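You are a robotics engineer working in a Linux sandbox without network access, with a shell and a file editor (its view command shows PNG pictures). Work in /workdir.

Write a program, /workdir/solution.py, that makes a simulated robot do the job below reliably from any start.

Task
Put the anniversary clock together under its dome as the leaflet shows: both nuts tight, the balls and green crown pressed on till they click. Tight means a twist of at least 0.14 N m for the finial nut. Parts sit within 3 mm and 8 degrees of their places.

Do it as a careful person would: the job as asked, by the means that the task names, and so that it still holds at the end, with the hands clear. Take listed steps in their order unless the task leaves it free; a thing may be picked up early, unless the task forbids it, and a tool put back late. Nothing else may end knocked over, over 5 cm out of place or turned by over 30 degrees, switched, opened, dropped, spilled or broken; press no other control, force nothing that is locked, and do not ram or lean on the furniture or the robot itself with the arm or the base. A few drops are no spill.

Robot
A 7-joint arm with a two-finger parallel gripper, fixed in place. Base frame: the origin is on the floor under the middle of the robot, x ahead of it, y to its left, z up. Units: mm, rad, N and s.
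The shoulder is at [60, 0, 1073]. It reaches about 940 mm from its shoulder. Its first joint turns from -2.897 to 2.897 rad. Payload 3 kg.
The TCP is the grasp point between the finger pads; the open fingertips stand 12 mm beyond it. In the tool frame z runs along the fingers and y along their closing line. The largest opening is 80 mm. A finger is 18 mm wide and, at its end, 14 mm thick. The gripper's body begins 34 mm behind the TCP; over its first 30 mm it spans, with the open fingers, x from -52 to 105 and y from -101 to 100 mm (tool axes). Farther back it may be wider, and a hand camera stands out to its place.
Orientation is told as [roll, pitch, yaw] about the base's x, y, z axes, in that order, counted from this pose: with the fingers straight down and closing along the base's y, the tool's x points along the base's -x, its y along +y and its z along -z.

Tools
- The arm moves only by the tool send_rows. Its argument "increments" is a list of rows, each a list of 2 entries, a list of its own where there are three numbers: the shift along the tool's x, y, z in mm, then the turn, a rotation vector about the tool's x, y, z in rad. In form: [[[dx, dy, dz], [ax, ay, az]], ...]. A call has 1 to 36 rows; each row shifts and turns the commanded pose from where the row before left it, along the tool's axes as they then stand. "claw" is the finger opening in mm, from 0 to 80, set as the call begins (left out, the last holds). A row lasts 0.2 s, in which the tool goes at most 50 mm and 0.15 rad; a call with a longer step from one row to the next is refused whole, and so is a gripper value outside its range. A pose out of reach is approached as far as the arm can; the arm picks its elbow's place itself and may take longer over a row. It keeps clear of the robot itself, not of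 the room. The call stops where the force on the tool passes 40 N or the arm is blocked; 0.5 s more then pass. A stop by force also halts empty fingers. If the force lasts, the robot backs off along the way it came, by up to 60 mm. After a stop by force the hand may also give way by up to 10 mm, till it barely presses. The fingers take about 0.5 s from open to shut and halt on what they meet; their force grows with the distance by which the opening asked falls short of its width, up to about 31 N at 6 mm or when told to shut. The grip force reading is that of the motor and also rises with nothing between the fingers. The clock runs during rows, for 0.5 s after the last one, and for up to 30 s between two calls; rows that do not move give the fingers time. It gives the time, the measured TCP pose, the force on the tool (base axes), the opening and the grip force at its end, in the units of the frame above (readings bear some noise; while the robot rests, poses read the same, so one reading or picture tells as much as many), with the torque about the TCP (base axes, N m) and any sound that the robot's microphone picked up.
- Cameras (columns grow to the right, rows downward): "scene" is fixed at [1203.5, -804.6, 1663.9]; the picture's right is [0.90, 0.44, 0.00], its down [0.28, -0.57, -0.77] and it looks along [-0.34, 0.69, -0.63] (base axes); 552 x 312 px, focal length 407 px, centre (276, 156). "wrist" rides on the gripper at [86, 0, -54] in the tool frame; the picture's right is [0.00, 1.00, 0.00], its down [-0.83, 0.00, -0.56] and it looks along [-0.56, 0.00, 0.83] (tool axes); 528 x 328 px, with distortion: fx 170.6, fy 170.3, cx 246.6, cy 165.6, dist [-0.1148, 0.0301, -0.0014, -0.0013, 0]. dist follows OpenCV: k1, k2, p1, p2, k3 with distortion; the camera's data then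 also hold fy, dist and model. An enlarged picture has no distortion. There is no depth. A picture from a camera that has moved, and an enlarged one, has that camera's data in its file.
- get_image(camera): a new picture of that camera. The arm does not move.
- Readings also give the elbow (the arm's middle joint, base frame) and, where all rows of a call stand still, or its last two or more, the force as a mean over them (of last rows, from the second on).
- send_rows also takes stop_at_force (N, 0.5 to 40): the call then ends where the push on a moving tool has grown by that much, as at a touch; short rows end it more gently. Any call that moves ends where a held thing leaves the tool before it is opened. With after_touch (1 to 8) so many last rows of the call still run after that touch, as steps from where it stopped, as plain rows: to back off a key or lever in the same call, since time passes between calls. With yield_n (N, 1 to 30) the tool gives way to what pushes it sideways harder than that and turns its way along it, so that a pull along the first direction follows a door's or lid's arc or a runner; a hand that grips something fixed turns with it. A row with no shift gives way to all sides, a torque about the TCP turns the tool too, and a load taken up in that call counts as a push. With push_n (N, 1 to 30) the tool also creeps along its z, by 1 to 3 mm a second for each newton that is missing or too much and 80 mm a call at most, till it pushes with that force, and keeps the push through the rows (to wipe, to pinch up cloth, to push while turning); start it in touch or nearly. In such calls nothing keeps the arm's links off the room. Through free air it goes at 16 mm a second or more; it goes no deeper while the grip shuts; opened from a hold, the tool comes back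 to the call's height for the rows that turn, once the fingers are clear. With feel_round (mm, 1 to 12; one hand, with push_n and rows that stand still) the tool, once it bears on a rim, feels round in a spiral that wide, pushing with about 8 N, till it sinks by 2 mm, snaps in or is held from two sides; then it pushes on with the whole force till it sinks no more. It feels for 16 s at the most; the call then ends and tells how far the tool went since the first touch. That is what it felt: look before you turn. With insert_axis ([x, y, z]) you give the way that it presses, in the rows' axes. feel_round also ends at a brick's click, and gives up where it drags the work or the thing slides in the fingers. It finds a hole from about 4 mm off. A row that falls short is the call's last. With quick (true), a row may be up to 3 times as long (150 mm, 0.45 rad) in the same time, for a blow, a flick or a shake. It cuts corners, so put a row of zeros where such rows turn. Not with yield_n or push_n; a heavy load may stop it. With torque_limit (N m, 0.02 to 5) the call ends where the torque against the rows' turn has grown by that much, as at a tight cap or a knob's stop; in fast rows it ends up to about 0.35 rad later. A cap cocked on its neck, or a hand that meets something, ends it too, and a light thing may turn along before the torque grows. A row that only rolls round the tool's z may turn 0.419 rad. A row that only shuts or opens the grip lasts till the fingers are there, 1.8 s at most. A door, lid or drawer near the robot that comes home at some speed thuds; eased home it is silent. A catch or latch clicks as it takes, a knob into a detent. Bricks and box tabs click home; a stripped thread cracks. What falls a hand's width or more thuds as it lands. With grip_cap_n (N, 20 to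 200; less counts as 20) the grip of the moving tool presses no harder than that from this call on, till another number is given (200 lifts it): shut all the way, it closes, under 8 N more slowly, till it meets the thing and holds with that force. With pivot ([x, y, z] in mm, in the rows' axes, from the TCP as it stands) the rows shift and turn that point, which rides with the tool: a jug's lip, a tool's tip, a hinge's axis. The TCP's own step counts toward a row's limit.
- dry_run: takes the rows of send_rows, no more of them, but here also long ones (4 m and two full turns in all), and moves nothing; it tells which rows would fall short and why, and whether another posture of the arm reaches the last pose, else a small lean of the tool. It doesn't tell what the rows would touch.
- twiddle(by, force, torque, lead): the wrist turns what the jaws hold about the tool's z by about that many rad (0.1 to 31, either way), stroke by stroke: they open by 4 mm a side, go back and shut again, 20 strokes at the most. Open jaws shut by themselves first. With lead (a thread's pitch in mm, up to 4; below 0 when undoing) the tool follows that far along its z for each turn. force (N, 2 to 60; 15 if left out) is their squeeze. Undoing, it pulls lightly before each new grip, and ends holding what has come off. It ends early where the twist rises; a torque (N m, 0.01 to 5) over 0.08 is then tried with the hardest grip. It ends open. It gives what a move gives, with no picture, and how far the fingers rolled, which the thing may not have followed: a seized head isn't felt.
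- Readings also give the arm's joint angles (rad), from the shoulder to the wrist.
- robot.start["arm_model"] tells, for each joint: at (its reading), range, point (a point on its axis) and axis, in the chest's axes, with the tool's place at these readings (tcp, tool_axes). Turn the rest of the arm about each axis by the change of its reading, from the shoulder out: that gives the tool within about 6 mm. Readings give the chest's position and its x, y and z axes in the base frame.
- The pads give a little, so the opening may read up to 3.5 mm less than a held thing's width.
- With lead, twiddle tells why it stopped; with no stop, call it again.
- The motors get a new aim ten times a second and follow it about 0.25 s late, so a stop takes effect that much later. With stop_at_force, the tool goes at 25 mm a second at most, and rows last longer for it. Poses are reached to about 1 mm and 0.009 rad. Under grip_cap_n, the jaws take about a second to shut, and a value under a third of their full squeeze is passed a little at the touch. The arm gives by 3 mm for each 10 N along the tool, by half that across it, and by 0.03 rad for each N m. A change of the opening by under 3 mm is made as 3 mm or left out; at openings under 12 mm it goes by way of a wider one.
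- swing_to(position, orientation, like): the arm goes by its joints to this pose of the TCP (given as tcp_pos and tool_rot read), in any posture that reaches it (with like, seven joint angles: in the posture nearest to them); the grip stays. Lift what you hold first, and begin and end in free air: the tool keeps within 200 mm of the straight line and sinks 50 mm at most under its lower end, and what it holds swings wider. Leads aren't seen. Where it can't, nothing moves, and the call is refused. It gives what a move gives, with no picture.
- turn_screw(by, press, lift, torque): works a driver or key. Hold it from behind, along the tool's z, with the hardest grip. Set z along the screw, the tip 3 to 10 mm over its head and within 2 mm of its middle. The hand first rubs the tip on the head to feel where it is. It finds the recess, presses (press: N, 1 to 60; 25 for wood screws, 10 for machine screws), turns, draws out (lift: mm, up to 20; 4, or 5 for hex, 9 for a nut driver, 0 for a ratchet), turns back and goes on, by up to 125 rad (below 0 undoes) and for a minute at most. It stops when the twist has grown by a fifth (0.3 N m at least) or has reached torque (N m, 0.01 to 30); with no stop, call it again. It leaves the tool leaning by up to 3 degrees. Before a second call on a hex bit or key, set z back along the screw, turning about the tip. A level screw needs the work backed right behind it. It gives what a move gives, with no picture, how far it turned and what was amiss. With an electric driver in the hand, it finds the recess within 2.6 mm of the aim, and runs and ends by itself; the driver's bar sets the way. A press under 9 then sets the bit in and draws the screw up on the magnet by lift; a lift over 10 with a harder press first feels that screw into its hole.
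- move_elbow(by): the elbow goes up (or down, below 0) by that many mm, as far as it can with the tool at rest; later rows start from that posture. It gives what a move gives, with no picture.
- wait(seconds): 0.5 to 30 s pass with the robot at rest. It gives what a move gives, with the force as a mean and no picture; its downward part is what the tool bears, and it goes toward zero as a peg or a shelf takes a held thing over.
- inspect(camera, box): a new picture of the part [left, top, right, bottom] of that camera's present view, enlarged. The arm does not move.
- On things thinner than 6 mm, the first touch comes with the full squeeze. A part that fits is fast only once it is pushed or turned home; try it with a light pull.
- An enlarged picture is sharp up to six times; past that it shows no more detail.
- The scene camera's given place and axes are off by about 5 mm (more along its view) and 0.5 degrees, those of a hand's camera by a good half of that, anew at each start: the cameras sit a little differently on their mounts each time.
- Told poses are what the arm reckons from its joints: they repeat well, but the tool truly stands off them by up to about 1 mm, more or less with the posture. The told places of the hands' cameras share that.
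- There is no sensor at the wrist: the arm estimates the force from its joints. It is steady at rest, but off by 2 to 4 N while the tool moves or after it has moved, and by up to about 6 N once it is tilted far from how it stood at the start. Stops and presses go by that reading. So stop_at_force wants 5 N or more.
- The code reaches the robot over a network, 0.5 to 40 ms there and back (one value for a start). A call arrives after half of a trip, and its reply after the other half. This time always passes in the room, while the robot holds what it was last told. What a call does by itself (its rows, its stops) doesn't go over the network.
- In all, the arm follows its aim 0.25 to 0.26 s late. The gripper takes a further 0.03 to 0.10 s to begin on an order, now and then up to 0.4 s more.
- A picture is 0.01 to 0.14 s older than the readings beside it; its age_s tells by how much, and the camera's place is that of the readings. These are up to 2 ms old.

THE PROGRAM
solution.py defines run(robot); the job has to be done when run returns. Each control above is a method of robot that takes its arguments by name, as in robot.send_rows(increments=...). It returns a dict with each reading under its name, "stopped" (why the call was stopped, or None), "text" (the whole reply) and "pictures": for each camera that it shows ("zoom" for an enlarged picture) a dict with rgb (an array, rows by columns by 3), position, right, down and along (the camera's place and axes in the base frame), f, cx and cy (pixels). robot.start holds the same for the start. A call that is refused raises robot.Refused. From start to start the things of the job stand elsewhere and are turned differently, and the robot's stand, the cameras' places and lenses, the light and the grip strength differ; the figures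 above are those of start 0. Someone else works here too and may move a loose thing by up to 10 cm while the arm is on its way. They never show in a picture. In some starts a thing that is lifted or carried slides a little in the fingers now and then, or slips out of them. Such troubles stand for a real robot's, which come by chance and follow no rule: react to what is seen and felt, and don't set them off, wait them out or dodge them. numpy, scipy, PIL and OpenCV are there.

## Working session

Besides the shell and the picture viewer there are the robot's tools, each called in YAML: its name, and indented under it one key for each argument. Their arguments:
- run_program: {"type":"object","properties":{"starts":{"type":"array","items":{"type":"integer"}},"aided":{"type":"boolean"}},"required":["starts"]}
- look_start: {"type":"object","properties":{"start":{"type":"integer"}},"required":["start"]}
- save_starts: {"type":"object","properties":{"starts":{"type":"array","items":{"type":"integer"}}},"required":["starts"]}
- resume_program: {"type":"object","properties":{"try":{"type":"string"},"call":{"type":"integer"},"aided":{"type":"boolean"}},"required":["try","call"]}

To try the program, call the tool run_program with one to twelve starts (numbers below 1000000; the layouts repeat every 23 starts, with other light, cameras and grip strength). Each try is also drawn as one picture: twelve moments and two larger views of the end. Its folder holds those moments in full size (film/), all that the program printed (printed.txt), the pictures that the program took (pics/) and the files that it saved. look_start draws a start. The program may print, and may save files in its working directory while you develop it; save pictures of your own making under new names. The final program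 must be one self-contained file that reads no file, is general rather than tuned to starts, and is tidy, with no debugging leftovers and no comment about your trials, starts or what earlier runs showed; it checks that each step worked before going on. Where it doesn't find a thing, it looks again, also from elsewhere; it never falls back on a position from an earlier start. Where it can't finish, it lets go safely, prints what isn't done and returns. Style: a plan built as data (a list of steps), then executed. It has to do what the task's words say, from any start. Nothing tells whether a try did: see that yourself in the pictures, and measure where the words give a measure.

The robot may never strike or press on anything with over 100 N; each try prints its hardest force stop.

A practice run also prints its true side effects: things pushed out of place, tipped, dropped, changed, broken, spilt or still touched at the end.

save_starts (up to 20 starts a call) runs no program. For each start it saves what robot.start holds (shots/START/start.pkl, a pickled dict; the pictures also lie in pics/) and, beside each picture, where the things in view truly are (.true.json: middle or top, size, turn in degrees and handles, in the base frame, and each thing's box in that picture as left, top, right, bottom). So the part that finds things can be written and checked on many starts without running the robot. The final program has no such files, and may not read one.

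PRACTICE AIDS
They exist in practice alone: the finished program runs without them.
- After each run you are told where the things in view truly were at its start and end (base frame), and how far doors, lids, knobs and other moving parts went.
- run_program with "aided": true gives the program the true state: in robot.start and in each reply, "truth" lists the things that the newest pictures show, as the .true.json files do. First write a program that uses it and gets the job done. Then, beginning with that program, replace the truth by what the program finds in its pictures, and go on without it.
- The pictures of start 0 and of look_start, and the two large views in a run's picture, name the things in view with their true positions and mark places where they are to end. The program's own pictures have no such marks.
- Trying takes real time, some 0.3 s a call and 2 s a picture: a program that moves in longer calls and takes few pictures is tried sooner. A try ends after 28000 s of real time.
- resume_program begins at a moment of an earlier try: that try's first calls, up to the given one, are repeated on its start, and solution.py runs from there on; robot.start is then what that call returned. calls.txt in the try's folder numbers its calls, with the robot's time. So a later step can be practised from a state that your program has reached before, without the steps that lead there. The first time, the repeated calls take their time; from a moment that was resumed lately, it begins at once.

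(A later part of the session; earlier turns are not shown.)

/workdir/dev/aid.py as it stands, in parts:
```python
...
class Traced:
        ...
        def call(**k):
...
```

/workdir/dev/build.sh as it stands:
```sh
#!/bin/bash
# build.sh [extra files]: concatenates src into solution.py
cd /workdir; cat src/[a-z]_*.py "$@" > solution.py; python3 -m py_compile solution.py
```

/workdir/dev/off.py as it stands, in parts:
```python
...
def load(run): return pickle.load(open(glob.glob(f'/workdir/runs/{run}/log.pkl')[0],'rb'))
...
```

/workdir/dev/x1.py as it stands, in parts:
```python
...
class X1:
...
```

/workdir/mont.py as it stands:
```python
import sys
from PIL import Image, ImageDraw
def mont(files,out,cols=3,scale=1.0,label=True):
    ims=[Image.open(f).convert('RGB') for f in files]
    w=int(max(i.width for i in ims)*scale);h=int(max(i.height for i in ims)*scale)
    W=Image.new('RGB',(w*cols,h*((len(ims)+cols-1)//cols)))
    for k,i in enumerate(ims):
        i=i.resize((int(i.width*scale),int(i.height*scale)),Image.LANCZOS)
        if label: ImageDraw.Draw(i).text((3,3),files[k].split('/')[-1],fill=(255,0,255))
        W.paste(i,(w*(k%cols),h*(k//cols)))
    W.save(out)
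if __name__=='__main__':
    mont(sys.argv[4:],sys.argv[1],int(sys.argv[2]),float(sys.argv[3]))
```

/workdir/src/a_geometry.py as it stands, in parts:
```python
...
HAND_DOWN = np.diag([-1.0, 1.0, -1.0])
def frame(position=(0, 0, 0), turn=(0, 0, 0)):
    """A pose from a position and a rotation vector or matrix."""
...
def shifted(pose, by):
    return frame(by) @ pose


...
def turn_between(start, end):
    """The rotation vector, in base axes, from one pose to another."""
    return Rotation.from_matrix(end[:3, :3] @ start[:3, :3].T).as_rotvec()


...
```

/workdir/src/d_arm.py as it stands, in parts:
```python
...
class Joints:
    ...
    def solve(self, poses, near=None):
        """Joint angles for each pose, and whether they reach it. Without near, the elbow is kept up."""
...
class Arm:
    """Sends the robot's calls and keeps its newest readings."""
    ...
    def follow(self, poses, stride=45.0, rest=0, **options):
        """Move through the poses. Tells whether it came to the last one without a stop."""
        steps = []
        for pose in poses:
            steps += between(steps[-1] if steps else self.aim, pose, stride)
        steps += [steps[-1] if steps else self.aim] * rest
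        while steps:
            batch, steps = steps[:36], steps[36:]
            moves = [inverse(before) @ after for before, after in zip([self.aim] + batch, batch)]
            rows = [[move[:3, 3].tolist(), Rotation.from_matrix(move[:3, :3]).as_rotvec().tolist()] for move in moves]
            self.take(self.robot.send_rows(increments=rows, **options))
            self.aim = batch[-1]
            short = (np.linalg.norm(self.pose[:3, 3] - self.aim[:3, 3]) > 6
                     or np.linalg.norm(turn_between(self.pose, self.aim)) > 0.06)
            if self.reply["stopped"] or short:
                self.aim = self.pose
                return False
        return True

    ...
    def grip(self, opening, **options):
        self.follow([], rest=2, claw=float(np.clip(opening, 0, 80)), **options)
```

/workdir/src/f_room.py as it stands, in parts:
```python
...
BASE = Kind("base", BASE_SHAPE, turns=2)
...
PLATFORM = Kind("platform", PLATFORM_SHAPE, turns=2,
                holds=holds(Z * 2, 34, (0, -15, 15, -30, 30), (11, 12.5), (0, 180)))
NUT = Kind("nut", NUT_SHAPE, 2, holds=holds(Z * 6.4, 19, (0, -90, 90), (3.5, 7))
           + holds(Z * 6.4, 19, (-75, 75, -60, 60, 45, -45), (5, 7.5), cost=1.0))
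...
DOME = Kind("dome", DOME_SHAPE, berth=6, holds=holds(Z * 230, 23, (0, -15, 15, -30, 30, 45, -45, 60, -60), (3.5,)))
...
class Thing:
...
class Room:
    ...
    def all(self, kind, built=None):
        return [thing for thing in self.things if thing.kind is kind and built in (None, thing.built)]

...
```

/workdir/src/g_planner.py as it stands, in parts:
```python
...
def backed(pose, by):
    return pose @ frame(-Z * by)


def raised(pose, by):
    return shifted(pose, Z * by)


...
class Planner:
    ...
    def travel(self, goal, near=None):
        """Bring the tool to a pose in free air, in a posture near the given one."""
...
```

```bash
cd /workdir && cat > dev/e5.py <<'EOF'

np.set_printoptions(precision=2,suppress=True,linewidth=170)
def run(robot):
    arm=Arm(robot)
    print({k:(v if k not in('pictures','arm_model','truth','text') else '..') for k,v in robot.start.items()})
    a=arm.pose.copy()
    for z in list(range(2,26,1)):
        arm.follow([raised(a,-z)],1)
        r=arm.reply
        print(z,r['tcp_pos'],r['force'],r['grip_width'],r['stopped'],{k:v for k,v in r.items() if k not in robot.start})
        if z in (2,): print(r['text'])
        if any(w in r['text'] for w in ('click','sound','hear')): print(r['text'])
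        if r['force'][2]>32 or r['stopped']: break
    r=robot.get_image(camera='wrist');print([t for t in r['truth'] if 'ball' in t['name'] or 'pend' in t['name']])
EOF
dev/build.sh dev/e5.py; sed -n '54,58p' runs/017_start28/calls.txt | cut -c1-200; python3 -c "
import json;d=json.load(open('shots/5/pics/000_scene.true.json'));print(json.dumps(d)[:1500])"
```

```text
54 68.3 s send_rows
55 71.4 s send_rows
56 72.3 s send_rows
57 73.2 s send_rows
58 75.8 s send_rows
{"time_s": 0.0, "things": [{"name": "clock base", "centre": [580.0, 199.0, 801.0], "size": [164.0, 164.0, 121.0], "yaw": 85.0, "tilt": 0, "foot_top_z": [740.0, 861.0], "box": [229, 110, 278, 160]}, {"name": "pendulum", "centre": [518.0, 408.0, 769.0], "size": [64.0, 64.0, 58.0], "yaw": -107.0, "tilt": 0, "foot_top_z": [740.0, 798.0], "box": [194, 170, 216, 190]}, {"name": "pillar foot", "centre": [602.0, 315.0, 746.0], "size": [21.0, 21.0, 12.0], "yaw": 174.0, "tilt": 0, "foot_top_z": [740.0, 752.0], "box": [216, 147, 223, 154]}, {"name": "clock pillar", "centre": [278.0, 394.0, 771.0], "size": [16.0, 16.0, 62.0], "yaw": -13.0, "tilt": 0, "foot_top_z": [740.0, 802.0], "box": [244, 228, 251, 244]}, {"name": "pillar foot", "centre": [451.0, 299.0, 746.0], "size": [21.0, 21.0, 12.0], "yaw": 17.0, "tilt": 0, "foot_top_z": [740.0, 752.0], "box": [243, 176, 250, 184]}, {"name": "clock pillar", "centre": [621.0, 460.0, 771.0], "size": [16.0, 16.0, 62.0], "yaw": 78.0, "tilt": 0, "foot_top_z": [740.0, 802.0], "box": [169, 153, 179, 169]}, {"name": "clock platform", "centre": [520.0, -83.0, 747.0], "size": [120.0, 34.0, 14.0], "yaw": -53.0, "tilt": 0, "foot_top_z": [740.0, 754.0], "box": [323, 107, 339, 131]}, {"name": "clock movement", "centre": [361.0, -266.0, 781.0], "size": [64.0, 33.0, 82.0], "yaw": 60.0, "tilt":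 0, "foot_top_z": [740.0, 822.0], "box": [394, 108, 416, 130]}, {"name": "glass dome", "centre": [569.0, -256.0, 860.0], "size": [140.0, 140.0, 240.0], "yaw": 63.0, "tilt"
```

resume_program:
  try: "017_start28"
  call: 53
  aided: true

```text
start 28: the program ran to its end; ended at 81 s after 18 calls; force stops 1, the hardest at 43 N; side effects: ac ball3 is still touched; picture: runs/018_start28/film.png
truly, at the start (base frame, mm): clock base middle [580.0, 199.0, 801.0], turned 85.0 degrees; pendulum middle [518.0, 408.0, 769.0], turned -107.0 degrees; pillar foot middle [602.0, 315.0, 746.0], turned 174.0 degrees; clock pillar middle [278.0, 394.0, 771.0], turned -13.0 degrees; pillar foot middle [451.0, 299.0, 746.0], turned 17.0 degrees; clock pillar middle [621.0, 460.0, 771.0], turned 78.0 degrees; clock platform middle [520.0, -83.0, 747.0], turned -53.0 degrees; clock movement middle [361.0, -266.0, 781.0], turned 60.0 degrees; glass dome middle [569.0, -256.0, 860.0], turned 63.0 degrees; pendulum ball middle [415.0, 567.0, 749.0], turned -149.0 degrees; pendulum ball middle [320.0, 533.0, 749.0], turned -101.0 degrees; pendulum ball middle [404.0, 266.0, 749.0], turned -138.0 degrees; pendulum ball middle [376.0, 113.0, 749.0], turned 10.0 degrees; finial nut middle [325.0, -194.0, 749.0], turned 88.0 degrees; finial nut middle [493.0, 18.0, 749.0], turned 169.0 degrees; clock crown middle [667.0, 476.0, 748.0], turned 82.0 degrees
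truly, at the end (base frame, mm): clock base middle [580.0, 199.0, 801.0], turned 85.0 degrees; pendulum middle [580.0, 199.0, 804.0], turned -97.0 degrees; pillar foot middle [602.0, 315.0, 746.0], turned 174.0 degrees; clock pillar middle [278.0, 394.0, 771.0], turned -13.0 degrees; pillar foot middle [451.0, 299.0, 746.0], turned 17.0 degrees; clock pillar middle [621.0, 460.0, 771.0], turned 78.0 degrees; clock platform middle [520.0, -83.0, 747.0], turned -53.0 degrees; clock movement middle [361.0, -266.0, 781.0], turned 60.0 degrees; pendulum ball middle [415.0, 567.0, 749.0], turned -149.0 degrees; pendulum ball middle [320.0, 533.0, 749.0], turned -101.0 degrees; pendulum ball middle [552.0, 203.0, 792.0], turned 136.0 degrees; finial nut middle [493.0, 18.0, 749.0], turned 169.0 degrees; clock crown middle [667.0, 476.0, 748.0], turned 82.0 degrees; platform rest middle [370.0, 10.0, 749.0], turned -90.0 degrees; clock leaflet middle [836.0, 184.0, 873.0], turned -88.0 degrees; clock parts board middle [401.0, 441.0, 749.0], turned -90.0 degrees
2], "joints allow a turn about the tool's z of": [5.236, -2.094], 'chest position': [0.0, -0.1, 1073.0], 'chest axes': [[1.0, 0.0, 0.0], [0.0, 1.0, 0.0], [0.0, 0.0, 1.0]], 'truth': '..', 'pictures': '..', 'arm_model': '..'}
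2 [550.1, 201.6, 802.3] [-0.2, -1.0, 1.3] 17.6 None {}
clock: 67.2
tcp_pos: [550.1, 201.6, 802.3]
tool_rot: [0.002, 0.267, 2.782]
force: [-0.2, -1.0, 1.3]
wrist_torque: [0.05, -0.07, 0.06]
grip_width: 17.6
grip_force: 28.3
joint angles: [0.387, 0.428, -0.042, 2.34, -0.754, 0.23, -1.707]
elbow: [251.9, 75.0, 1325.9]
joints allow a turn about the tool's z of: [5.236, -2.094]
chest position: [0.0, -0.1, 1073.0]
chest axes: [[1.0, 0.0, 0.0], [0.0, 1.0, 0.0], [0.0, 0.0, 1.0]]
3 [550.1, 201.7, 802.2] [0.0, -0.8, 2.1] 17.6 None {}
4 [550.0, 201.7, 802.2] [-0.7, -1.1, 3.8] 17.6 None {}
5 [550.1, 201.8, 802.1] [-1.5, -1.5, 6.5] 17.6 None {}
6 [550.0, 202.1, 801.5] [-2.4, -1.6, 8.1] 17.6 None {}
7 [549.5, 202.8, 801.2] [-3.5, -2.0, 10.1] 17.4 None {}
8 [549.2, 202.9, 800.4] [-4.7, -1.2, 10.5] 17.4 None {}
9 [550.1, 201.8, 794.9] [-1.9, -2.1, 4.0] 17.4 None {}
10 [550.1, 201.8, 794.9] [0.0, -1.7, 2.2] 17.3 None {}
11 [550.1, 201.9, 794.9] [-0.5, -1.9, 4.1] 17.3 None {}
12 [550.1, 201.9, 794.8] [-1.3, -2.4, 6.3] 17.3 None {}
13 [550.1, 202.0, 794.8] [-1.9, -2.9, 8.5] 17.3 None {}
14 [550.1, 202.0, 794.8] [-2.3, -3.2, 11.1] 17.3 None {}
15 [550.1, 202.2, 794.7] [-2.9, -3.6, 13.1] 17.3 None {}
16 [550.2, 202.5, 794.5] [-0.8, -3.0, 14.9] 17.3 None {}
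17 [550.3, 202.8, 793.5] [-5.0, -2.8, 29.3] 17.4 None {}
18 [551.7, 203.3, 793.9] [3.5, -0.9, -1.4] 17.4 stopped in row 5: the force on the tool passed its limit at 43 N (the readings are from after the stop); the commanded pose is now the measured one {'stops so far': '1, the hardest at 43 N', 'stopped in row 5': 'the force on the tool passed its limit at 43 N (the readings are from after the stop); the commanded pose is now the measured one'}
[{'name': 'pendulum', 'centre': [580.0, 199.0, 804.0], 'size': [64.0, 64.0, 58.0], 'yaw': -97.0, 'tilt': 2, 'foot_top_z': [774.0, 834.0]}, {'name': 'pendulum ball', 'centre': [415.0, 567.0, 749.0], 'size': [19.0, 19.0, 18.0], 'yaw': -149.0, 'tilt': 0, 'foot_top_z': [740.0, 758.0]}, {'name': 'pendulum ball', 'centre': [320.0, 533.0, 749.0], 'size': [19.0, 19.0, 18.0], 'yaw': -101.0, 'tilt': 0, 'foot_top_z': [740.0, 758.0]}, {'name': 'pendulum ball', 'centre': [552.0, 203.0, 792.0], 'size': [19.0, 19.0, 18.0], 'yaw': 136.0, 'tilt': 21, 'foot_top_z': [779.0, 805.0]}]
```

```bash
cd /workdir && python3 - <<'EOF'
import re
s=open('src/d_arm.py').read()
s=s.replace('''            short = (np.linalg.norm(self.pose[:3, 3] - self.aim[:3, 3]) > 6
                     or np.linalg.norm(turn_between(self.pose, self.aim)) > 0.06)
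            if self.reply["stopped"] or short:''','''            if self.reply["stopped"] or "out of reach" in self.reply["text"]:''')
open('src/d_arm.py','w').write(s)
EOF
grep -rh "out of reach\|fell short\|falls short" runs/*/trace.txt | cut -c1-20,200-600 | head -5
cat > dev/e5.py <<'EOF'

np.set_printoptions(precision=2,suppress=True,linewidth=170)
def run(robot):
    arm=Arm(robot)
    e=arm.pose[:3,:3]@np.array([2.89,-0.36,-3.0]);print(e)
    a=shifted(arm.pose,[e[0],e[1],0]);arm.follow([a])
    for z in list(range(2,26,1)):
        arm.follow([raised(a,-z)],1)
        r=arm.reply
        print(z,r['tcp_pos'],r['force'],r['grip_width'],r['stopped'],{k:v for k,v in r.items() if k not in robot.start})
        if any(w in r['text'] for w in ('click','sound','hear')): print(r['text'])
        if r['force'][2]>30 or r['stopped']: break
    r=robot.get_image(camera='wrist');print([t for t in r['truth'] if 'pend' in t['name'] and t['centre'][2]>770])
    robot.inspect(camera='wrist',box=[201,199,292,255])
    arm.grip(33);arm.follow([raised(a,0)])
    r=robot.get_image(camera='wrist');print([t for t in r['truth'] if 'pend' in t['name'] and t['centre'][2]>770])
    robot.inspect(camera='wrist',box=[201,199,292,255])
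EOF
dev/build.sh dev/e5.py
```

```text
(no output)
```

resume_program:
  try: "017_start28"
  call: 53
  aided: true

```text
start 28: the program ran to its end; ended at 88 s after 31 calls; force stops 0; side effects: none; picture: runs/019_start28/film.png
truly, at the start (base frame, mm): clock base middle [580.0, 199.0, 801.0], turned 85.0 degrees; pendulum middle [518.0, 408.0, 769.0], turned -107.0 degrees; pillar foot middle [602.0, 315.0, 746.0], turned 174.0 degrees; clock pillar middle [278.0, 394.0, 771.0], turned -13.0 degrees; pillar foot middle [451.0, 299.0, 746.0], turned 17.0 degrees; clock pillar middle [621.0, 460.0, 771.0], turned 78.0 degrees; clock platform middle [520.0, -83.0, 747.0], turned -53.0 degrees; clock movement middle [361.0, -266.0, 781.0], turned 60.0 degrees; glass dome middle [569.0, -256.0, 860.0], turned 63.0 degrees; pendulum ball middle [415.0, 567.0, 749.0], turned -149.0 degrees; pendulum ball middle [320.0, 533.0, 749.0], turned -101.0 degrees; pendulum ball middle [404.0, 266.0, 749.0], turned -138.0 degrees; pendulum ball middle [376.0, 113.0, 749.0], turned 10.0 degrees; finial nut middle [325.0, -194.0, 749.0], turned 88.0 degrees; finial nut middle [493.0, 18.0, 749.0], turned 169.0 degrees; clock crown middle [667.0, 476.0, 748.0], turned 82.0 degrees
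truly, at the end (base frame, mm): clock base middle [580.0, 199.0, 801.0], turned 85.0 degrees; pendulum middle [580.0, 199.0, 804.0], turned -99.0 degrees; pillar foot middle [602.0, 315.0, 746.0], turned 174.0 degrees; clock pillar middle [278.0, 394.0, 771.0], turned -13.0 degrees; pillar foot middle [451.0, 299.0, 746.0], turned 17.0 degrees; clock pillar middle [621.0, 460.0, 771.0], turned 78.0 degrees; clock platform middle [520.0, -83.0, 747.0], turned -53.0 degrees; clock movement middle [361.0, -266.0, 781.0], turned 60.0 degrees; pendulum ball middle [415.0, 567.0, 749.0], turned -149.0 degrees; pendulum ball middle [320.0, 533.0, 749.0], turned -101.0 degrees; pendulum ball middle [554.0, 203.0, 788.0], turned 139.0 degrees; finial nut middle [493.0, 18.0, 749.0], turned 169.0 degrees; clock crown middle [667.0, 476.0, 748.0], turned 82.0 degrees; platform rest middle [370.0, 10.0, 749.0], turned -90.0 degrees; clock leaflet middle [836.0, 184.0, 873.0], turned -88.0 degrees; clock parts board middle [401.0, 441.0, 749.0], turned -90.0 degrees
[ 2.   -0.36  3.66]
2 [552.1, 201.4, 802.1] [0.1, -1.1, -1.7] 17.6 None {}
3 [552.5, 201.6, 801.0] [0.2, -1.3, -1.7] 17.6 None {}
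4 [552.9, 201.4, 800.5] [1.5, -1.7, -0.2] 17.6 None {}
5 [552.3, 201.5, 799.3] [1.8, -2.3, -0.6] 17.6 None {}
6 [552.4, 201.3, 797.6] [0.0, -2.2, -0.9] 17.6 None {}
7 [552.5, 201.4, 796.5] [0.1, -1.8, -0.6] 17.6 None {}
8 [552.7, 201.3, 795.2] [0.3, -1.4, -0.2] 17.6 None {}
9 [552.5, 201.3, 794.7] [1.8, -2.0, 1.8] 17.6 None {}
10 [552.6, 201.5, 794.6] [2.7, -2.0, 1.6] 17.6 None {}
11 [552.8, 201.0, 794.1] [3.4, -2.0, 4.2] 17.6 None {}
12 [552.8, 201.2, 793.9] [3.0, -2.4, 6.1] 17.6 None {}
13 [552.8, 201.3, 793.8] [2.6, -2.7, 8.7] 17.6 None {}
14 [553.1, 201.6, 792.9] [3.4, -2.6, 8.5] 17.6 None {'heard': 'snap'}
clock: 76.5
tcp_pos: [553.1, 201.6, 792.9]
tool_rot: [0.0, 0.271, 2.78]
force: [3.4, -2.6, 8.5]
wrist_torque: [-0.01, -0.05, -0.2]
grip_width: 17.6
grip_force: 28.2
joint angles: [0.398, 0.459, -0.058, 2.323, -0.775, 0.213, -1.684]
elbow: [259.1, 79.0, 1320.1]
joints allow a turn about the tool's z of: [5.236, -2.269]
chest position: [-0.1, -0.2, 1073.0]
chest axes: [[1.0, 0.0, 0.0001], [0.0, 1.0, 0.0001], [-0.0001, -0.0001, 1.0]]
heard: snap
15 [553.1, 201.6, 792.8] [3.1, -2.8, 8.7] 17.6 None {}
16 [553.1, 201.9, 792.7] [2.0, -3.2, 10.6] 17.3 None {}
17 [553.2, 202.0, 792.1] [2.9, -0.9, 12.3] 17.3 None {}
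18 [553.0, 202.2, 791.1] [2.2, -1.4, 13.8] 17.3 None {}
19 [553.0, 202.3, 790.9] [2.2, -1.6, 15.3] 17.3 None {}
20 [552.9, 202.4, 790.6] [1.6, -2.2, 17.3] 17.4 None {}
21 [552.9, 202.4, 790.4] [1.7, -2.2, 17.5] 17.4 None {}
22 [552.9, 202.5, 790.3] [1.2, -2.7, 20.1] 17.4 None {}
23 [552.9, 202.6, 790.2] [0.6, -2.9, 22.3] 17.4 None {}
24 [552.8, 202.9, 789.8] [0.3, -2.9, 23.7] 17.4 None {}
25 [552.8, 203.1, 789.7] [-0.5, -4.0, 27.2] 17.4 None {}
[{'name': 'pendulum', 'centre': [579.0, 199.0, 804.0], 'size': [64.0, 64.0, 58.0], 'yaw': -98.0, 'tilt': 3, 'foot_top_z': [773.0, 835.0]}, {'name': 'pendulum ball', 'centre': [554.0, 202.0, 788.0], 'size': [19.0, 19.0, 18.0], 'yaw': 139.0, 'tilt': 3, 'foot_top_z': [778.0, 797.0]}]
[{'name': 'pendulum', 'centre': [580.0, 199.0, 804.0], 'size': [64.0, 64.0, 58.0], 'yaw': -99.0, 'tilt': 2, 'foot_top_z': [774.0, 835.0]}, {'name': 'pendulum ball', 'centre': [554.0, 203.0, 788.0], 'size': [19.0, 19.0, 18.0], 'yaw': 139.0, 'tilt': 2, 'foot_top_z': [779.0, 798.0]}]
```

```bash
cd /workdir
cat > dev/e5.py <<'EOF'

def run(robot):
    x=X1(robot);arm=x.arm;room=x.room
    x.cam.error=frame([-0.56,0.28,-2.44],np.array([-0.7,2.33,1.79])/1000);room.table=739.24
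    B=frame((579.72,198.46,739.3),Z*np.radians(85))
    room.things=[Thing(BASE,B),Thing(PLATFORM,B@frame(Z*105)),Thing(DOME,frame((569,-256,740)))]+[Thing(NUT,B@frame((48*s,0,116))) for s in (-1,1)]
    def show(tag):
        r=arm.reply;print(tag,r['clock'],r['tcp_pos'],r['tool_rot'],r['force'],r['wrist_torque'],r['grip_width'],r['stopped'],{k:v for k,v in r.items() if k not in robot.start})
    def tr():
        r=robot.get_image(camera='wrist');print('   ',[(t['centre'],t['yaw'],t['tilt'],t['foot_top_z']) for t in r['truth'] if 'nut' in t['name'] or 'base' in t['name']])
    for i,n in enumerate(room.all(NUT)):
        g=n.pose@frame(turn=Z*np.radians(-90))@frame(Z*6.4)@frame(turn=HAND_DOWN)@frame(-Z*7)
        q=arm.joints.solve(g)[0][0];print(q)
        x.pl.travel(backed(g,60),q);arm.grip(30)
        arm.follow([g],8,stop_at_force=10);show('at');tr()
        if i==0:
            for k in range(3):
                arm.call('twiddle',by=3.14,force=15,torque=0.2,lead=1.5);show('tw');tr()
            for k in range(3):
                arm.call('twiddle',by=20,force=15,torque=0.2,lead=1.5);show('tw');tr()
                if k==0: print(arm.reply['text'])
        else:
            for k in range(2):
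                arm.call('twiddle',by=31,force=15,torque=0.2,lead=2);show('tw');tr()
        arm.grip(30);arm.follow([backed(g,60)])
EOF
dev/build.sh dev/aid.py dev/x1.py dev/e5.py
```

```text
(no output)
```

resume_program:
  try: "017_start28"
  call: 247
  aided: true

```text
start 28: the program ran to its end; ended at 717 s after 31 calls; force stops 0; side effects: none; picture: runs/020_start28/film.png
truly, at the start (base frame, mm): clock base middle [580.0, 199.0, 801.0], turned 85.0 degrees; pendulum middle [518.0, 408.0, 769.0], turned -107.0 degrees; pillar foot middle [602.0, 315.0, 746.0], turned 174.0 degrees; clock pillar middle [278.0, 394.0, 771.0], turned -13.0 degrees; pillar foot middle [451.0, 299.0, 746.0], turned 17.0 degrees; clock pillar middle [621.0, 460.0, 771.0], turned 78.0 degrees; clock platform middle [520.0, -83.0, 747.0], turned -53.0 degrees; clock movement middle [361.0, -266.0, 781.0], turned 60.0 degrees; glass dome middle [569.0, -256.0, 860.0], turned 63.0 degrees; pendulum ball middle [415.0, 567.0, 749.0], turned -149.0 degrees; pendulum ball middle [320.0, 533.0, 749.0], turned -101.0 degrees; pendulum ball middle [404.0, 266.0, 749.0], turned -138.0 degrees; pendulum ball middle [376.0, 113.0, 749.0], turned 10.0 degrees; finial nut middle [325.0, -194.0, 749.0], turned 88.0 degrees; finial nut middle [493.0, 18.0, 749.0], turned 169.0 degrees; clock crown middle [667.0, 476.0, 748.0], turned 82.0 degrees
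truly, at the end (base frame, mm): clock base middle [578.0, 196.0, 801.0], turned 83.0 degrees; pendulum middle [578.0, 196.0, 804.0], turned -97.0 degrees; pillar foot middle [573.0, 149.0, 777.0], turned 167.0 degrees; clock pillar middle [573.0, 149.0, 814.0], turned -62.0 degrees; pillar foot middle [584.0, 244.0, 777.0], turned 8.0 degrees; clock pillar middle [584.0, 244.0, 814.0], turned 68.0 degrees; clock platform middle [579.0, 196.0, 852.0], turned 83.0 degrees; clock movement middle [361.0, -266.0, 781.0], turned 60.0 degrees; glass dome middle [569.0, -256.0, 860.0], turned 63.0 degrees; pendulum ball middle [415.0, 567.0, 749.0], turned -149.0 degrees; pendulum ball middle [320.0, 533.0, 749.0], turned -101.0 degrees; pendulum ball middle [552.0, 200.0, 790.0], turned 141.0 degrees; finial nut middle [573.0, 149.0, 865.0], turned -59.0 degrees; finial nut middle [584.0, 244.0, 865.0], turned 89.0 degrees; clock crown middle [667.0, 476.0, 748.0], turned 82.0 degrees; clock leaflet middle [836.0, 184.0, 873.0], turned -88.0 degrees
-1.5] [-0.1, 0.01, -0.07] 29.2 None {'mean force': [0.1, -0.44, -1.45], 'fingers rolled': 17.802, 'strokes': 7}
    [([579.0, 197.0, 801.0], 82.0, 0, [740.0, 861.0]), ([573.0, 149.0, 867.0], -149.0, 0, [852.0, 882.0]), ([585.0, 244.0, 871.0], 98.0, 0, [856.0, 886.0])]
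clock: 426.1
tcp_pos: [573.0, 149.3, 865.6]
tool_rot: [-0.014, 0.007, -2.208]
force: [0.0, -0.6, -1.5]
mean force: [0.1, -0.44, -1.45]
wrist_torque: [-0.1, 0.01, -0.07]
grip_width: 29.2
grip_force: 0.1
joint angles: [1.182, 0.469, -0.881, 2.246, 0.614, 0.682, 2.063]
elbow: [190.9, 151.1, 1331.1]
chest position: [0.0, -0.1, 1073.0]
chest axes: [[1.0, 0.0, 0.0], [0.0, 1.0, 0.0], [0.0, 0.0, 1.0]]
fingers rolled: 17.802
strokes: 7
tw 487.5 [572.6, 148.7, 864.1] [0.003, -0.007, 0.155] [0.2, -1.1, -0.6] [-0.01, -0.15, -0.18] 28.1 the twist at the wrist rose to the torque asked for {'mean force': [0.38, -1.15, -0.72], 'fingers rolled': 10.769, 'strokes': 7}
    [([579.0, 196.0, 801.0], 83.0, 0, [740.0, 861.0]), ([573.0, 149.0, 865.0], -59.0, 0, [850.0, 880.0]), ([585.0, 244.0, 871.0], 98.0, 0, [856.0, 886.0])]
tw 554.9 [573.0, 147.7, 864.0] [0.009, -0.011, -0.185] [-0.2, 0.0, -1.1] [-0.19, -0.01, 0.11] 28.3 None {'mean force': [0.18, 0.11, -1.04], 'fingers rolled': 12.723, 'strokes': 8}
    [([579.0, 196.0, 801.0], 83.0, 0, [740.0, 861.0]), ([572.0, 148.0, 865.0], -60.0, 0, [850.0, 880.0]), ([585.0, 243.0, 871.0], 98.0, 0, [856.0, 886.0])]
[ 0.44  0.39 -0.    2.12  0.    0.64  0.53]
at 563.0 [583.5, 246.4, 868.6] [0.0, -0.002, -0.084] [-0.3, -0.5, -0.5] [-0.22, 0.07, -0.06] 28.3 None {"joints allow a turn about the tool's z of": [2.094, -4.887]}
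    [([579.0, 196.0, 801.0], 83.0, 0, [740.0, 861.0]), ([572.0, 148.0, 865.0], -60.0, 0, [850.0, 880.0]), ([585.0, 243.0, 871.0], 98.0, 0, [856.0, 886.0])]
tw 631.8 [584.7, 243.3, 864.8] [-0.005, 0.0, -1.834] [0.0, -1.5, -0.8] [0.13, 0.04, -0.01] 28.3 None {'mean force': [-0.21, -1.63, -1.03], 'fingers rolled': 20.595, 'strokes': 8}
    [([578.0, 196.0, 801.0], 83.0, 0, [740.0, 861.0]), ([572.0, 149.0, 865.0], -60.0, 0, [850.0, 880.0]), ([585.0, 244.0, 868.0], 7.0, 0, [853.0, 883.0])]
tw 714.3 [584.0, 244.2, 862.4] [0.0, 0.002, 0.386] [0.8, -1.2, -1.2] [-0.05, 0.16, -0.07] 28.2 the twist at the wrist rose to the torque asked for {'mean force': [0.84, -1.26, -1.22], 'fingers rolled': 17.401, 'strokes': 9}
    [([578.0, 196.0, 801.0], 83.0, 0, [740.0, 861.0]), ([573.0, 149.0, 865.0], -59.0, 0, [850.0, 880.0]), ([584.0, 244.0, 865.0], 89.0, 0, [850.0, 880.0])]
```

```bash
cd /workdir && ls runs | tail -3 && cut -c1-330 runs/020_start28/printed.txt | head -14; grep twiddle runs/020_start28/trace.txt | cut -c1-90,200-600
```

```text
018_start28
019_start28
020_start28
[ 0.28  0.29 -0.    2.27  0.    0.58  0.37]
at 316.0 [574.9, 150.9, 869.0] [0.002, -0.002, -0.087] [-0.3, -1.5, -1.3] [-0.01, -0.04, 0.12] 29.9 None {"joints allow a turn about the tool's z of": [2.443, -4.712]}
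    [([580.0, 198.0, 801.0], 84.0, 0, [740.0, 861.0]), ([575.0, 151.0, 871.0], -49.0, 0, [856.0, 886.0]), ([585.0, 246.0, 871.0], 100.0, 0, [856.0, 886.0])]
tw 333.1 [574.2, 150.8, 868.6] [-0.005, 0.002, -0.093] [-1.1, 0.0, -0.3] [-0.23, -0.17, -0.01] 29.5 None {'mean force': [-0.96, -0.06, -0.17], 'fingers rolled': 3.142, 'strokes': 3}
    [([580.0, 198.0, 801.0], 84.0, 0, [740.0, 861.0]), ([575.0, 151.0, 870.0], 131.0, 0, [855.0, 885.0]), ([585.0, 246.0, 871.0], 100.0, 0, [856.0, 886.0])]
tw 349.8 [575.3, 150.5, 868.4] [-0.002, 0.007, -0.087] [-1.0, 0.1, -1.4] [-0.16, 0.19, -0.01] 29.4 None {'mean force': [-1.21, -0.16, -1.53], 'fingers rolled': 3.142, 'strokes': 3}
    [([580.0, 198.0, 801.0], 84.0, 0, [740.0, 861.0]), ([575.0, 151.0, 870.0], -47.0, 0, [855.0, 885.0]), ([585.0, 246.0, 871.0], 100.0, 0, [856.0, 886.0])]
tw 366.5 [574.5, 150.1, 868.6] [-0.004, 0.012, -0.094] [1.4, -0.3, -2.1] [-0.18, 0.06, -0.13] 29.2 None {'mean force': [1.21, -0.21, -2.09], 'fingers rolled': 3.142, 'strokes': 3}
    [([579.0, 198.0, 801.0], 84.0, 0, [740.0, 861.0]), ([574.0, 150.0, 869.0], 136.0, 0, [854.0, 884.0]), ([585.0, 246.0, 871.0], 100.0, 0, [856.0, 886.0])]
tw 426.1 [573.0, 149.3, 865.6] [-0.014, 0.007, -2.208] [0.0, -0.6, -1.5] [-0.1, 0.01, -0.07] 29.2 None {'mean force': [0.1, -0.44, -1.45], 'fingers rolled': 17.802, 'strokes': 7}
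    [([579.0, 197.0, 801.0], 82.0, 0, [740.0, 861.0]), ([573.0, 149.0, 867.0], -149.0, 0, [852.0, 882.0]), ([585.0, 244.0, 871.0], 98.0, 0, [856.0, 886.0])]
clock: 426.1
tcp_pos: [573.0, 149.3, 865.6]
tool_rot: [-0.014, 0.007, -2.208]
7 twiddle {'by': 3.14, 'force': 15, 'torque': 0.2, 'lead': 1.5} -> 333.1 [574.2, 150.8, 86ngers rolled: 3.142', 'strokes: 3']
8 twiddle {'by': 3.14, 'force': 15, 'torque': 0.2, 'lead': 1.5} -> 349.8 [575.3, 150.5, 86ngers rolled: 3.142', 'strokes: 3']
9 twiddle {'by': 3.14, 'force': 15, 'torque': 0.2, 'lead': 1.5} -> 366.5 [574.5, 150.1, 86ngers rolled: 3.142', 'strokes: 3']
10 twiddle {'by': 20, 'force': 15, 'torque': 0.2, 'lead': 1.5} -> 426.1 [573.0, 149.3, 865ngers rolled: 17.802', 'strokes: 7']
11 twiddle {'by': 20, 'force': 15, 'torque': 0.2, 'lead': 1.5} -> 487.5 [572.6, 148.7, 864gers rolled: 10.769', 'strokes: 7', 'stopped: the twist at the wrist rose to the torque asked for']
12 twiddle {'by': 20, 'force': 15, 'torque': 0.2, 'lead': 1.5} -> 554.9 [573.0, 147.7, 864ngers rolled: 12.723', 'strokes: 8']
18 twiddle {'by': 31, 'force': 15, 'torque': 0.2, 'lead': 2} -> 631.8 [584.7, 243.3, 864.8rolled: 20.595', 'strokes: 8']
19 twiddle {'by': 31, 'force': 15, 'torque': 0.2, 'lead': 2} -> 714.3 [584.0, 244.2, 862.4rolled: 17.401', 'strokes: 9', 'stopped: the twist at the wrist rose to the torque asked for']
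```

```bash
cd /workdir
tail -12 runs/020_start28/calls.txt
cat > dev/e5.py <<'EOF'

def run(robot):
    x=X1(robot);arm=x.arm;room=x.room
    def show(tag):
        r=arm.reply;t=robot.get_image(camera='wrist')['truth']
        print(tag,r['tcp_pos'],r['tool_rot'][2],r['wrist_torque'][2],r['grip_width'],str(r['stopped'])[:70],{k:v for k,v in r.items() if k in('heard','fingers rolled','strokes')},[(k['centre'],k['yaw']) for k in t if ('nut' in k['name'] and k['centre'][1]>200) or 'base' in k['name']])
    for T in (0.1,0.14,0.2,0.25,0.3,0.4,0.6):
        arm.call('twiddle',by=-1.0,force=40);show('undo')
        arm.call('twiddle',by=3,force=15,torque=T,lead=1);show(T)
EOF
dev/build.sh dev/aid.py dev/x1.py dev/e5.py
```

```text
267 555.8 s send_rows
268 556.7 s send_rows
269 558.4 s swing_to
270 560.1 s send_rows
271 563.0 s send_rows
272 563.0 s get_image
273 631.8 s twiddle
274 631.9 s get_image
275 714.3 s twiddle
276 714.3 s get_image
277 715.2 s send_rows
278 716.5 s send_rows
```

resume_program:
  try: "020_start28"
  call: 276
  aided: true

```text
start 28: the program ran to its end; ended at 919 s after 28 calls; force stops 0; side effects: none; picture: runs/021_start28/film.png
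truly, at the start (base frame, mm): clock base middle [580.0, 199.0, 801.0], turned 85.0 degrees; pendulum middle [518.0, 408.0, 769.0], turned -107.0 degrees; pillar foot middle [602.0, 315.0, 746.0], turned 174.0 degrees; clock pillar middle [278.0, 394.0, 771.0], turned -13.0 degrees; pillar foot middle [451.0, 299.0, 746.0], turned 17.0 degrees; clock pillar middle [621.0, 460.0, 771.0], turned 78.0 degrees; clock platform middle [520.0, -83.0, 747.0], turned -53.0 degrees; clock movement middle [361.0, -266.0, 781.0], turned 60.0 degrees; glass dome middle [569.0, -256.0, 860.0], turned 63.0 degrees; pendulum ball middle [415.0, 567.0, 749.0], turned -149.0 degrees; pendulum ball middle [320.0, 533.0, 749.0], turned -101.0 degrees; pendulum ball middle [404.0, 266.0, 749.0], turned -138.0 degrees; pendulum ball middle [376.0, 113.0, 749.0], turned 10.0 degrees; finial nut middle [325.0, -194.0, 749.0], turned 88.0 degrees; finial nut middle [493.0, 18.0, 749.0], turned 169.0 degrees; clock crown middle [667.0, 476.0, 748.0], turned 82.0 degrees
truly, at the end (base frame, mm): clock base middle [578.0, 197.0, 801.0], turned 83.0 degrees; pendulum middle [577.0, 197.0, 804.0], turned -97.0 degrees; pillar foot middle [572.0, 150.0, 777.0], turned 167.0 degrees; clock pillar middle [573.0, 150.0, 814.0], turned -61.0 degrees; pillar foot middle [584.0, 245.0, 777.0], turned 8.0 degrees; clock pillar middle [584.0, 245.0, 814.0], turned 68.0 degrees; clock platform middle [578.0, 197.0, 852.0], turned 83.0 degrees; clock movement middle [361.0, -266.0, 781.0], turned 60.0 degrees; glass dome middle [569.0, -256.0, 860.0], turned 63.0 degrees; pendulum ball middle [415.0, 567.0, 749.0], turned -149.0 degrees; pendulum ball middle [320.0, 533.0, 749.0], turned -101.0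 degrees; pendulum ball middle [603.0, 194.0, 790.0], turned 177.0 degrees; pendulum ball middle [551.0, 200.0, 790.0], turned 142.0 degrees; finial nut middle [572.0, 150.0, 865.0], turned -59.0 degrees; finial nut middle [583.0, 245.0, 865.0], turned 93.0 degrees; clock crown middle [667.0, 476.0, 748.0], turned 82.0 degrees
undo [584.2, 244.2, 862.4] 0.52 -0.12 28.2 it turns too hard, or the strokes slip, at about 0.26 N m {'fingers rolled': -0.14, 'strokes': 2} [([578.0, 196.0, 801.0], 83.0), ([584.0, 244.0, 865.0], 97.0)]
0.1 [584.2, 244.2, 862.4] 0.494 0.02 28.3 the twist at the wrist rose to the torque asked for {'fingers rolled': 0.0, 'strokes': 2} [([578.0, 196.0, 801.0], 83.0), ([584.0, 244.0, 865.0], 96.0)]
undo [584.3, 244.3, 862.5] 1.475 -0.17 28.2 None {'fingers rolled': -0.995, 'strokes': 2} [([578.0, 196.0, 801.0], 83.0), ([584.0, 244.0, 865.0], 152.0)]
0.14 [584.3, 244.7, 862.2] -0.997 -0.12 27.8 None {'fingers rolled': 3.002, 'strokes': 3} [([578.0, 197.0, 801.0], 83.0), ([584.0, 244.0, 865.0], 94.0)]
undo [584.1, 244.5, 862.5] 0.003 -0.18 28.2 None {'fingers rolled': -0.995, 'strokes': 1} [([578.0, 197.0, 801.0], 83.0), ([584.0, 244.0, 865.0], 157.0)]
0.2 [584.1, 243.7, 862.3] -0.906 0.02 28.3 None {'fingers rolled': 3.002, 'strokes': 3} [([578.0, 197.0, 801.0], 83.0), ([584.0, 244.0, 865.0], 92.0)]
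undo [584.6, 244.7, 862.5] 0.061 0.09 29.2 None {'fingers rolled': -0.995, 'strokes': 2} [([578.0, 197.0, 801.0], 83.0), ([584.0, 244.0, 865.0], 116.0)]
0.25 [584.1, 244.5, 862.5] -0.852 -0.07 28.5 None {'fingers rolled': 3.002, 'strokes': 3} [([578.0, 197.0, 801.0], 83.0), ([584.0, 244.0, 865.0], 93.0)]
undo [584.3, 244.5, 862.7] 0.12 -0.06 29.2 None {'fingers rolled': -0.995, 'strokes': 2} [([578.0, 197.0, 801.0], 83.0), ([584.0, 244.0, 865.0], 119.0)]
0.3 [582.9, 244.0, 862.6] -0.78 -0.02 28.6 None {'fingers rolled': 3.002, 'strokes': 3} [([578.0, 197.0, 801.0], 83.0), ([584.0, 245.0, 865.0], 92.0)]
undo [583.5, 244.9, 862.7] -0.284 0.01 29.2 None {'fingers rolled': -0.995, 'strokes': 3} [([578.0, 197.0, 801.0], 83.0), ([584.0, 245.0, 865.0], 124.0)]
0.4 [583.9, 244.3, 863.5] -1.196 -0.09 29.6 None {'fingers rolled': 3.002, 'strokes': 3} [([578.0, 197.0, 801.0], 83.0), ([584.0, 245.0, 865.0], 94.0)]
undo [584.1, 244.2, 863.5] -1.012 -0.15 28.1 it turns too hard, or the strokes slip, at about 0.39 N m {'fingers rolled': -0.192, 'strokes': 2} [([578.0, 197.0, 801.0], 83.0), ([584.0, 245.0, 865.0], 100.0)]
0.6 [583.2, 245.3, 863.6] -0.881 -0.19 28.2 None {'fingers rolled': 3.002, 'strokes': 3} [([578.0, 197.0, 801.0], 83.0), ([583.0, 245.0, 865.0], 93.0)]
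```

```bash
cd /workdir && cut -c1-330 runs/021_start28/printed.txt
```

```text
undo [584.2, 244.2, 862.4] 0.52 -0.12 28.2 it turns too hard, or the strokes slip, at about 0.26 N m {'fingers rolled': -0.14, 'strokes': 2} [([578.0, 196.0, 801.0], 83.0), ([584.0, 244.0, 865.0], 97.0)]
0.1 [584.2, 244.2, 862.4] 0.494 0.02 28.3 the twist at the wrist rose to the torque asked for {'fingers rolled': 0.0, 'strokes': 2} [([578.0, 196.0, 801.0], 83.0), ([584.0, 244.0, 865.0], 96.0)]
undo [584.3, 244.3, 862.5] 1.475 -0.17 28.2 None {'fingers rolled': -0.995, 'strokes': 2} [([578.0, 196.0, 801.0], 83.0), ([584.0, 244.0, 865.0], 152.0)]
0.14 [584.3, 244.7, 862.2] -0.997 -0.12 27.8 None {'fingers rolled': 3.002, 'strokes': 3} [([578.0, 197.0, 801.0], 83.0), ([584.0, 244.0, 865.0], 94.0)]
undo [584.1, 244.5, 862.5] 0.003 -0.18 28.2 None {'fingers rolled': -0.995, 'strokes': 1} [([578.0, 197.0, 801.0], 83.0), ([584.0, 244.0, 865.0], 157.0)]
0.2 [584.1, 243.7, 862.3] -0.906 0.02 28.3 None {'fingers rolled': 3.002, 'strokes': 3} [([578.0, 197.0, 801.0], 83.0), ([584.0, 244.0, 865.0], 92.0)]
undo [584.6, 244.7, 862.5] 0.061 0.09 29.2 None {'fingers rolled': -0.995, 'strokes': 2} [([578.0, 197.0, 801.0], 83.0), ([584.0, 244.0, 865.0], 116.0)]
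0.25 [584.1, 244.5, 862.5] -0.852 -0.07 28.5 None {'fingers rolled': 3.002, 'strokes': 3} [([578.0, 197.0, 801.0], 83.0), ([584.0, 244.0, 865.0], 93.0)]
undo [584.3, 244.5, 862.7] 0.12 -0.06 29.2 None {'fingers rolled': -0.995, 'strokes': 2} [([578.0, 197.0, 801.0], 83.0), ([584.0, 244.0, 865.0], 119.0)]
0.3 [582.9, 244.0, 862.6] -0.78 -0.02 28.6 None {'fingers rolled': 3.002, 'strokes': 3} [([578.0, 197.0, 801.0], 83.0), ([584.0, 245.0, 865.0], 92.0)]
undo [583.5, 244.9, 862.7] -0.284 0.01 29.2 None {'fingers rolled': -0.995, 'strokes': 3} [([578.0, 197.0, 801.0], 83.0), ([584.0, 245.0, 865.0], 124.0)]
0.4 [583.9, 244.3, 863.5] -1.196 -0.09 29.6 None {'fingers rolled': 3.002, 'strokes': 3} [([578.0, 197.0, 801.0], 83.0), ([584.0, 245.0, 865.0], 94.0)]
undo [584.1, 244.2, 863.5] -1.012 -0.15 28.1 it turns too hard, or the strokes slip, at about 0.39 N m {'fingers rolled': -0.192, 'strokes': 2} [([578.0, 197.0, 801.0], 83.0), ([584.0, 245.0, 865.0], 100.0)]
0.6 [583.2, 245.3, 863.6] -0.881 -0.19 28.2 None {'fingers rolled': 3.002, 'strokes': 3} [([578.0, 197.0, 801.0], 83.0), ([583.0, 245.0, 865.0], 93.0)]
```

```bash
cd /workdir && cat > dev/e5.py <<'EOF'

def run(robot):
    x=X1(robot);arm=x.arm;room=x.room
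    def show(tag):
        r=arm.reply;t=robot.get_image(camera='wrist')['truth']
        print(tag,round(np.degrees(r['tool_rot'][2]),1),r['wrist_torque'][2],r['grip_width'],r['grip_force'],str(r['stopped'])[:70],{k:v for k,v in r.items() if k in('heard','fingers rolled','strokes')},[(k['yaw']) for k in t if ('nut' in k['name'] and k['centre'][1]>200) or 'base' in k['name']])
    print(arm.angles)
    arm.grip(0);show('grip')
    arm.follow([arm.aim@frame(turn=-Z*0.7)],20);show('undone')
    for k in range(26):
        arm.follow([arm.aim@frame(turn=Z*0.045)]);show(k)
    arm.grip(28);show('open')
    arm.follow([arm.aim@frame(turn=-Z*0.5)]);arm.grip(0)
    for T in (0.1,0.15,0.2,0.3):
        arm.follow([arm.aim@frame(turn=-Z*0.7)],20);show('undone')
        arm.follow([arm.aim@frame(turn=Z*1.0)],6,torque_limit=T);show(T)
    arm.grip(28);show('open')
EOF
dev/build.sh dev/aid.py dev/x1.py dev/e5.py
```

```text
(no output)
```

resume_program:
  try: "020_start28"
  call: 276
  aided: true

```text
start 28: the program ran to its end; ended at 786 s after 79 calls; force stops 0; side effects: none; picture: runs/022_start28/film.png
truly, at the start (base frame, mm): clock base middle [580.0, 199.0, 801.0], turned 85.0 degrees; pendulum middle [518.0, 408.0, 769.0], turned -107.0 degrees; pillar foot middle [602.0, 315.0, 746.0], turned 174.0 degrees; clock pillar middle [278.0, 394.0, 771.0], turned -13.0 degrees; pillar foot middle [451.0, 299.0, 746.0], turned 17.0 degrees; clock pillar middle [621.0, 460.0, 771.0], turned 78.0 degrees; clock platform middle [520.0, -83.0, 747.0], turned -53.0 degrees; clock movement middle [361.0, -266.0, 781.0], turned 60.0 degrees; glass dome middle [569.0, -256.0, 860.0], turned 63.0 degrees; pendulum ball middle [415.0, 567.0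, 749.0], turned -149.0 degrees; pendulum ball middle [320.0, 533.0, 749.0], turned -101.0 degrees; pendulum ball middle [404.0, 266.0, 749.0], turned -138.0 degrees; pendulum ball middle [376.0, 113.0, 749.0], turned 10.0 degrees; finial nut middle [325.0, -194.0, 749.0], turned 88.0 degrees; finial nut middle [493.0, 18.0, 749.0], turned 169.0 degrees; clock crown middle [667.0, 476.0, 748.0], turned 82.0 degrees
truly, at the end (base frame, mm): clock base middle [578.0, 196.0, 801.0], turned 83.0 degrees; pendulum middle [578.0, 197.0, 804.0], turned -97.0 degrees; pillar foot middle [573.0, 149.0, 777.0], turned 167.0 degrees; clock pillar middle [573.0, 149.0, 814.0], turned -62.0 degrees; pillar foot middle [585.0, 244.0, 777.0], turned 8.0 degrees; clock pillar middle [585.0, 244.0, 814.0], turned 68.0 degrees; clock platform middle [579.0, 196.0, 852.0], turned 83.0 degrees; clock movement middle [361.0, -266.0, 781.0], turned 60.0 degrees; glass dome middle [569.0, -256.0, 860.0], turned 63.0 degrees; pendulum ball middle [415.0, 567.0, 749.0], turned -149.0 degrees; pendulum ball middle [320.0, 533.0, 749.0], turned -101.0 degrees; pendulum ball middle [552.0, 200.0, 790.0], turned 141.0 degrees; finial nut middle [573.0, 149.0, 865.0], turned -59.0 degrees; finial nut middle [584.0, 244.0, 865.0], turned 86.0 degrees; clock crown middle [667.0, 476.0, 748.0], turned 82.0 degrees; clock leaflet middle [836.0, 184.0, 873.0], turned -88.0 degrees
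[ 0.61  0.41 -0.17  2.12  0.12  0.63 -0.03]
grip 22.1 -0.06 17.2 28.3 None {} [83.0, 89.0]
undone 62.6 0.02 17.2 28.5 None {} [83.0, 129.0]
0 59.9 -0.06 17.2 28.3 None {} [83.0, 126.0]
1 57.4 -0.06 17.2 27.9 None {} [83.0, 124.0]
2 54.8 0.05 17.2 27.9 None {} [83.0, 121.0]
3 52.2 -0.1 17.2 28.1 None {} [83.0, 119.0]
4 49.7 -0.05 17.2 27.9 None {} [83.0, 116.0]
5 47.1 -0.09 17.2 27.8 None {} [83.0, 114.0]
6 44.4 -0.05 17.2 28.3 None {} [83.0, 111.0]
7 41.9 -0.03 17.2 27.8 None {} [83.0, 109.0]
8 39.4 -0.21 17.2 28.0 None {} [83.0, 106.0]
9 36.8 0.02 17.2 28.0 None {} [83.0, 104.0]
10 34.1 -0.04 17.2 28.5 None {} [83.0, 101.0]
11 31.7 0.04 17.2 27.9 None {} [83.0, 99.0]
12 29.2 -0.01 17.2 28.4 None {} [83.0, 97.0]
13 26.4 0.05 17.2 28.2 None {} [83.0, 94.0]
14 24.0 0.03 17.2 27.8 None {} [83.0, 93.0]
15 21.5 0.13 17.2 27.6 None {} [83.0, 90.0]
16 19.2 0.17 17.2 28.1 None {} [83.0, 89.0]
17 16.4 0.13 17.2 27.7 None {} [83.0, 86.0]
18 14.0 0.02 17.6 28.3 None {} [83.0, 86.0]
19 11.0 -0.05 17.7 28.1 None {} [83.0, 86.0]
20 8.5 0.04 17.9 28.2 None {} [83.0, 86.0]
21 6.1 0.09 18.1 28.2 None {} [83.0, 86.0]
22 3.3 0.01 18.2 28.4 None {} [83.0, 86.0]
23 0.8 -0.18 18.3 28.1 None {} [83.0, 86.0]
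24 -1.9 -0.07 18.3 28.2 None {} [83.0, 86.0]
25 -4.5 0.04 18.5 27.8 None {} [83.0, 86.0]
open -4.6 -0.07 28.3 0.1 None {} [83.0, 86.0]
undone 63.7 -0.19 17.2 28.3 None {} [83.0, 86.0]
0.1 63.3 -0.04 17.2 27.8 stopped in row 3: the torque grew by the amount asked; the commanded p {} [83.0, 86.0]
undone 103.7 0.11 17.2 27.5 None {} [83.0, 125.0]
0.15 69.7 -0.02 17.2 27.9 stopped in row 35: the torque grew by the amount asked; the commanded  {} [83.0, 93.0]
undone 109.9 0.06 17.2 27.8 None {} [83.0, 132.0]
0.2 75.8 0.09 17.2 27.1 stopped in row 35: the torque grew by the amount asked; the commanded  {} [83.0, 99.0]
undone 115.7 0.08 17.2 28.1 None {} [83.0, 138.0]
0.3 59.3 0.0 17.4 27.7 None {} [83.0, 86.0]
open 58.8 -0.17 28.3 0.0 None {} [83.0, 86.0]
```

```bash
cd /workdir
python3 mont.py pics/m.png 3 1.0 runs/017_start28/o005* runs/017_start28/o006* runs/017_start28/o010* runs/017_start28/o007* $(ls runs/019_start28/pics/*zoom* | tail -2); ls runs/019_start28/pics | tail -5
```

```text
095_zoom.png
099_wrist.json
099_wrist.png
100_zoom.json
100_zoom.pngTraceback (most recent call last):
  File "/workdir/mont.py", line 13, in <module>
    mont(sys.argv[4:],sys.argv[1],int(sys.argv[2]),float(sys.argv[3]))
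    ~~~~^^^^^^^^^^^^^^^^^^^^^^^^^^^^^^^^^^^^^^^^^^^^^^^^^^^^^^^^^^^^^^
  File "/workdir/mont.py", line 4, in mont
    ims=[Image.open(f).convert('RGB') for f in files]
         ~~~~~~~~~~^^^
    raise UnidentifiedImageError(msg)
PIL.UnidentifiedImageError: cannot identify image file 'runs/019_start28/pics/100_zoom.json'
```

```bash
cd /workdir && python3 mont.py pics/m.png 3 1.0 runs/017_start28/o005* runs/017_start28/o006* runs/017_start28/o010* runs/017_start28/o007* runs/019_start28/pics/095_zoom.png runs/019_start28/pics/100_zoom.png
```

```text
(no output)
```

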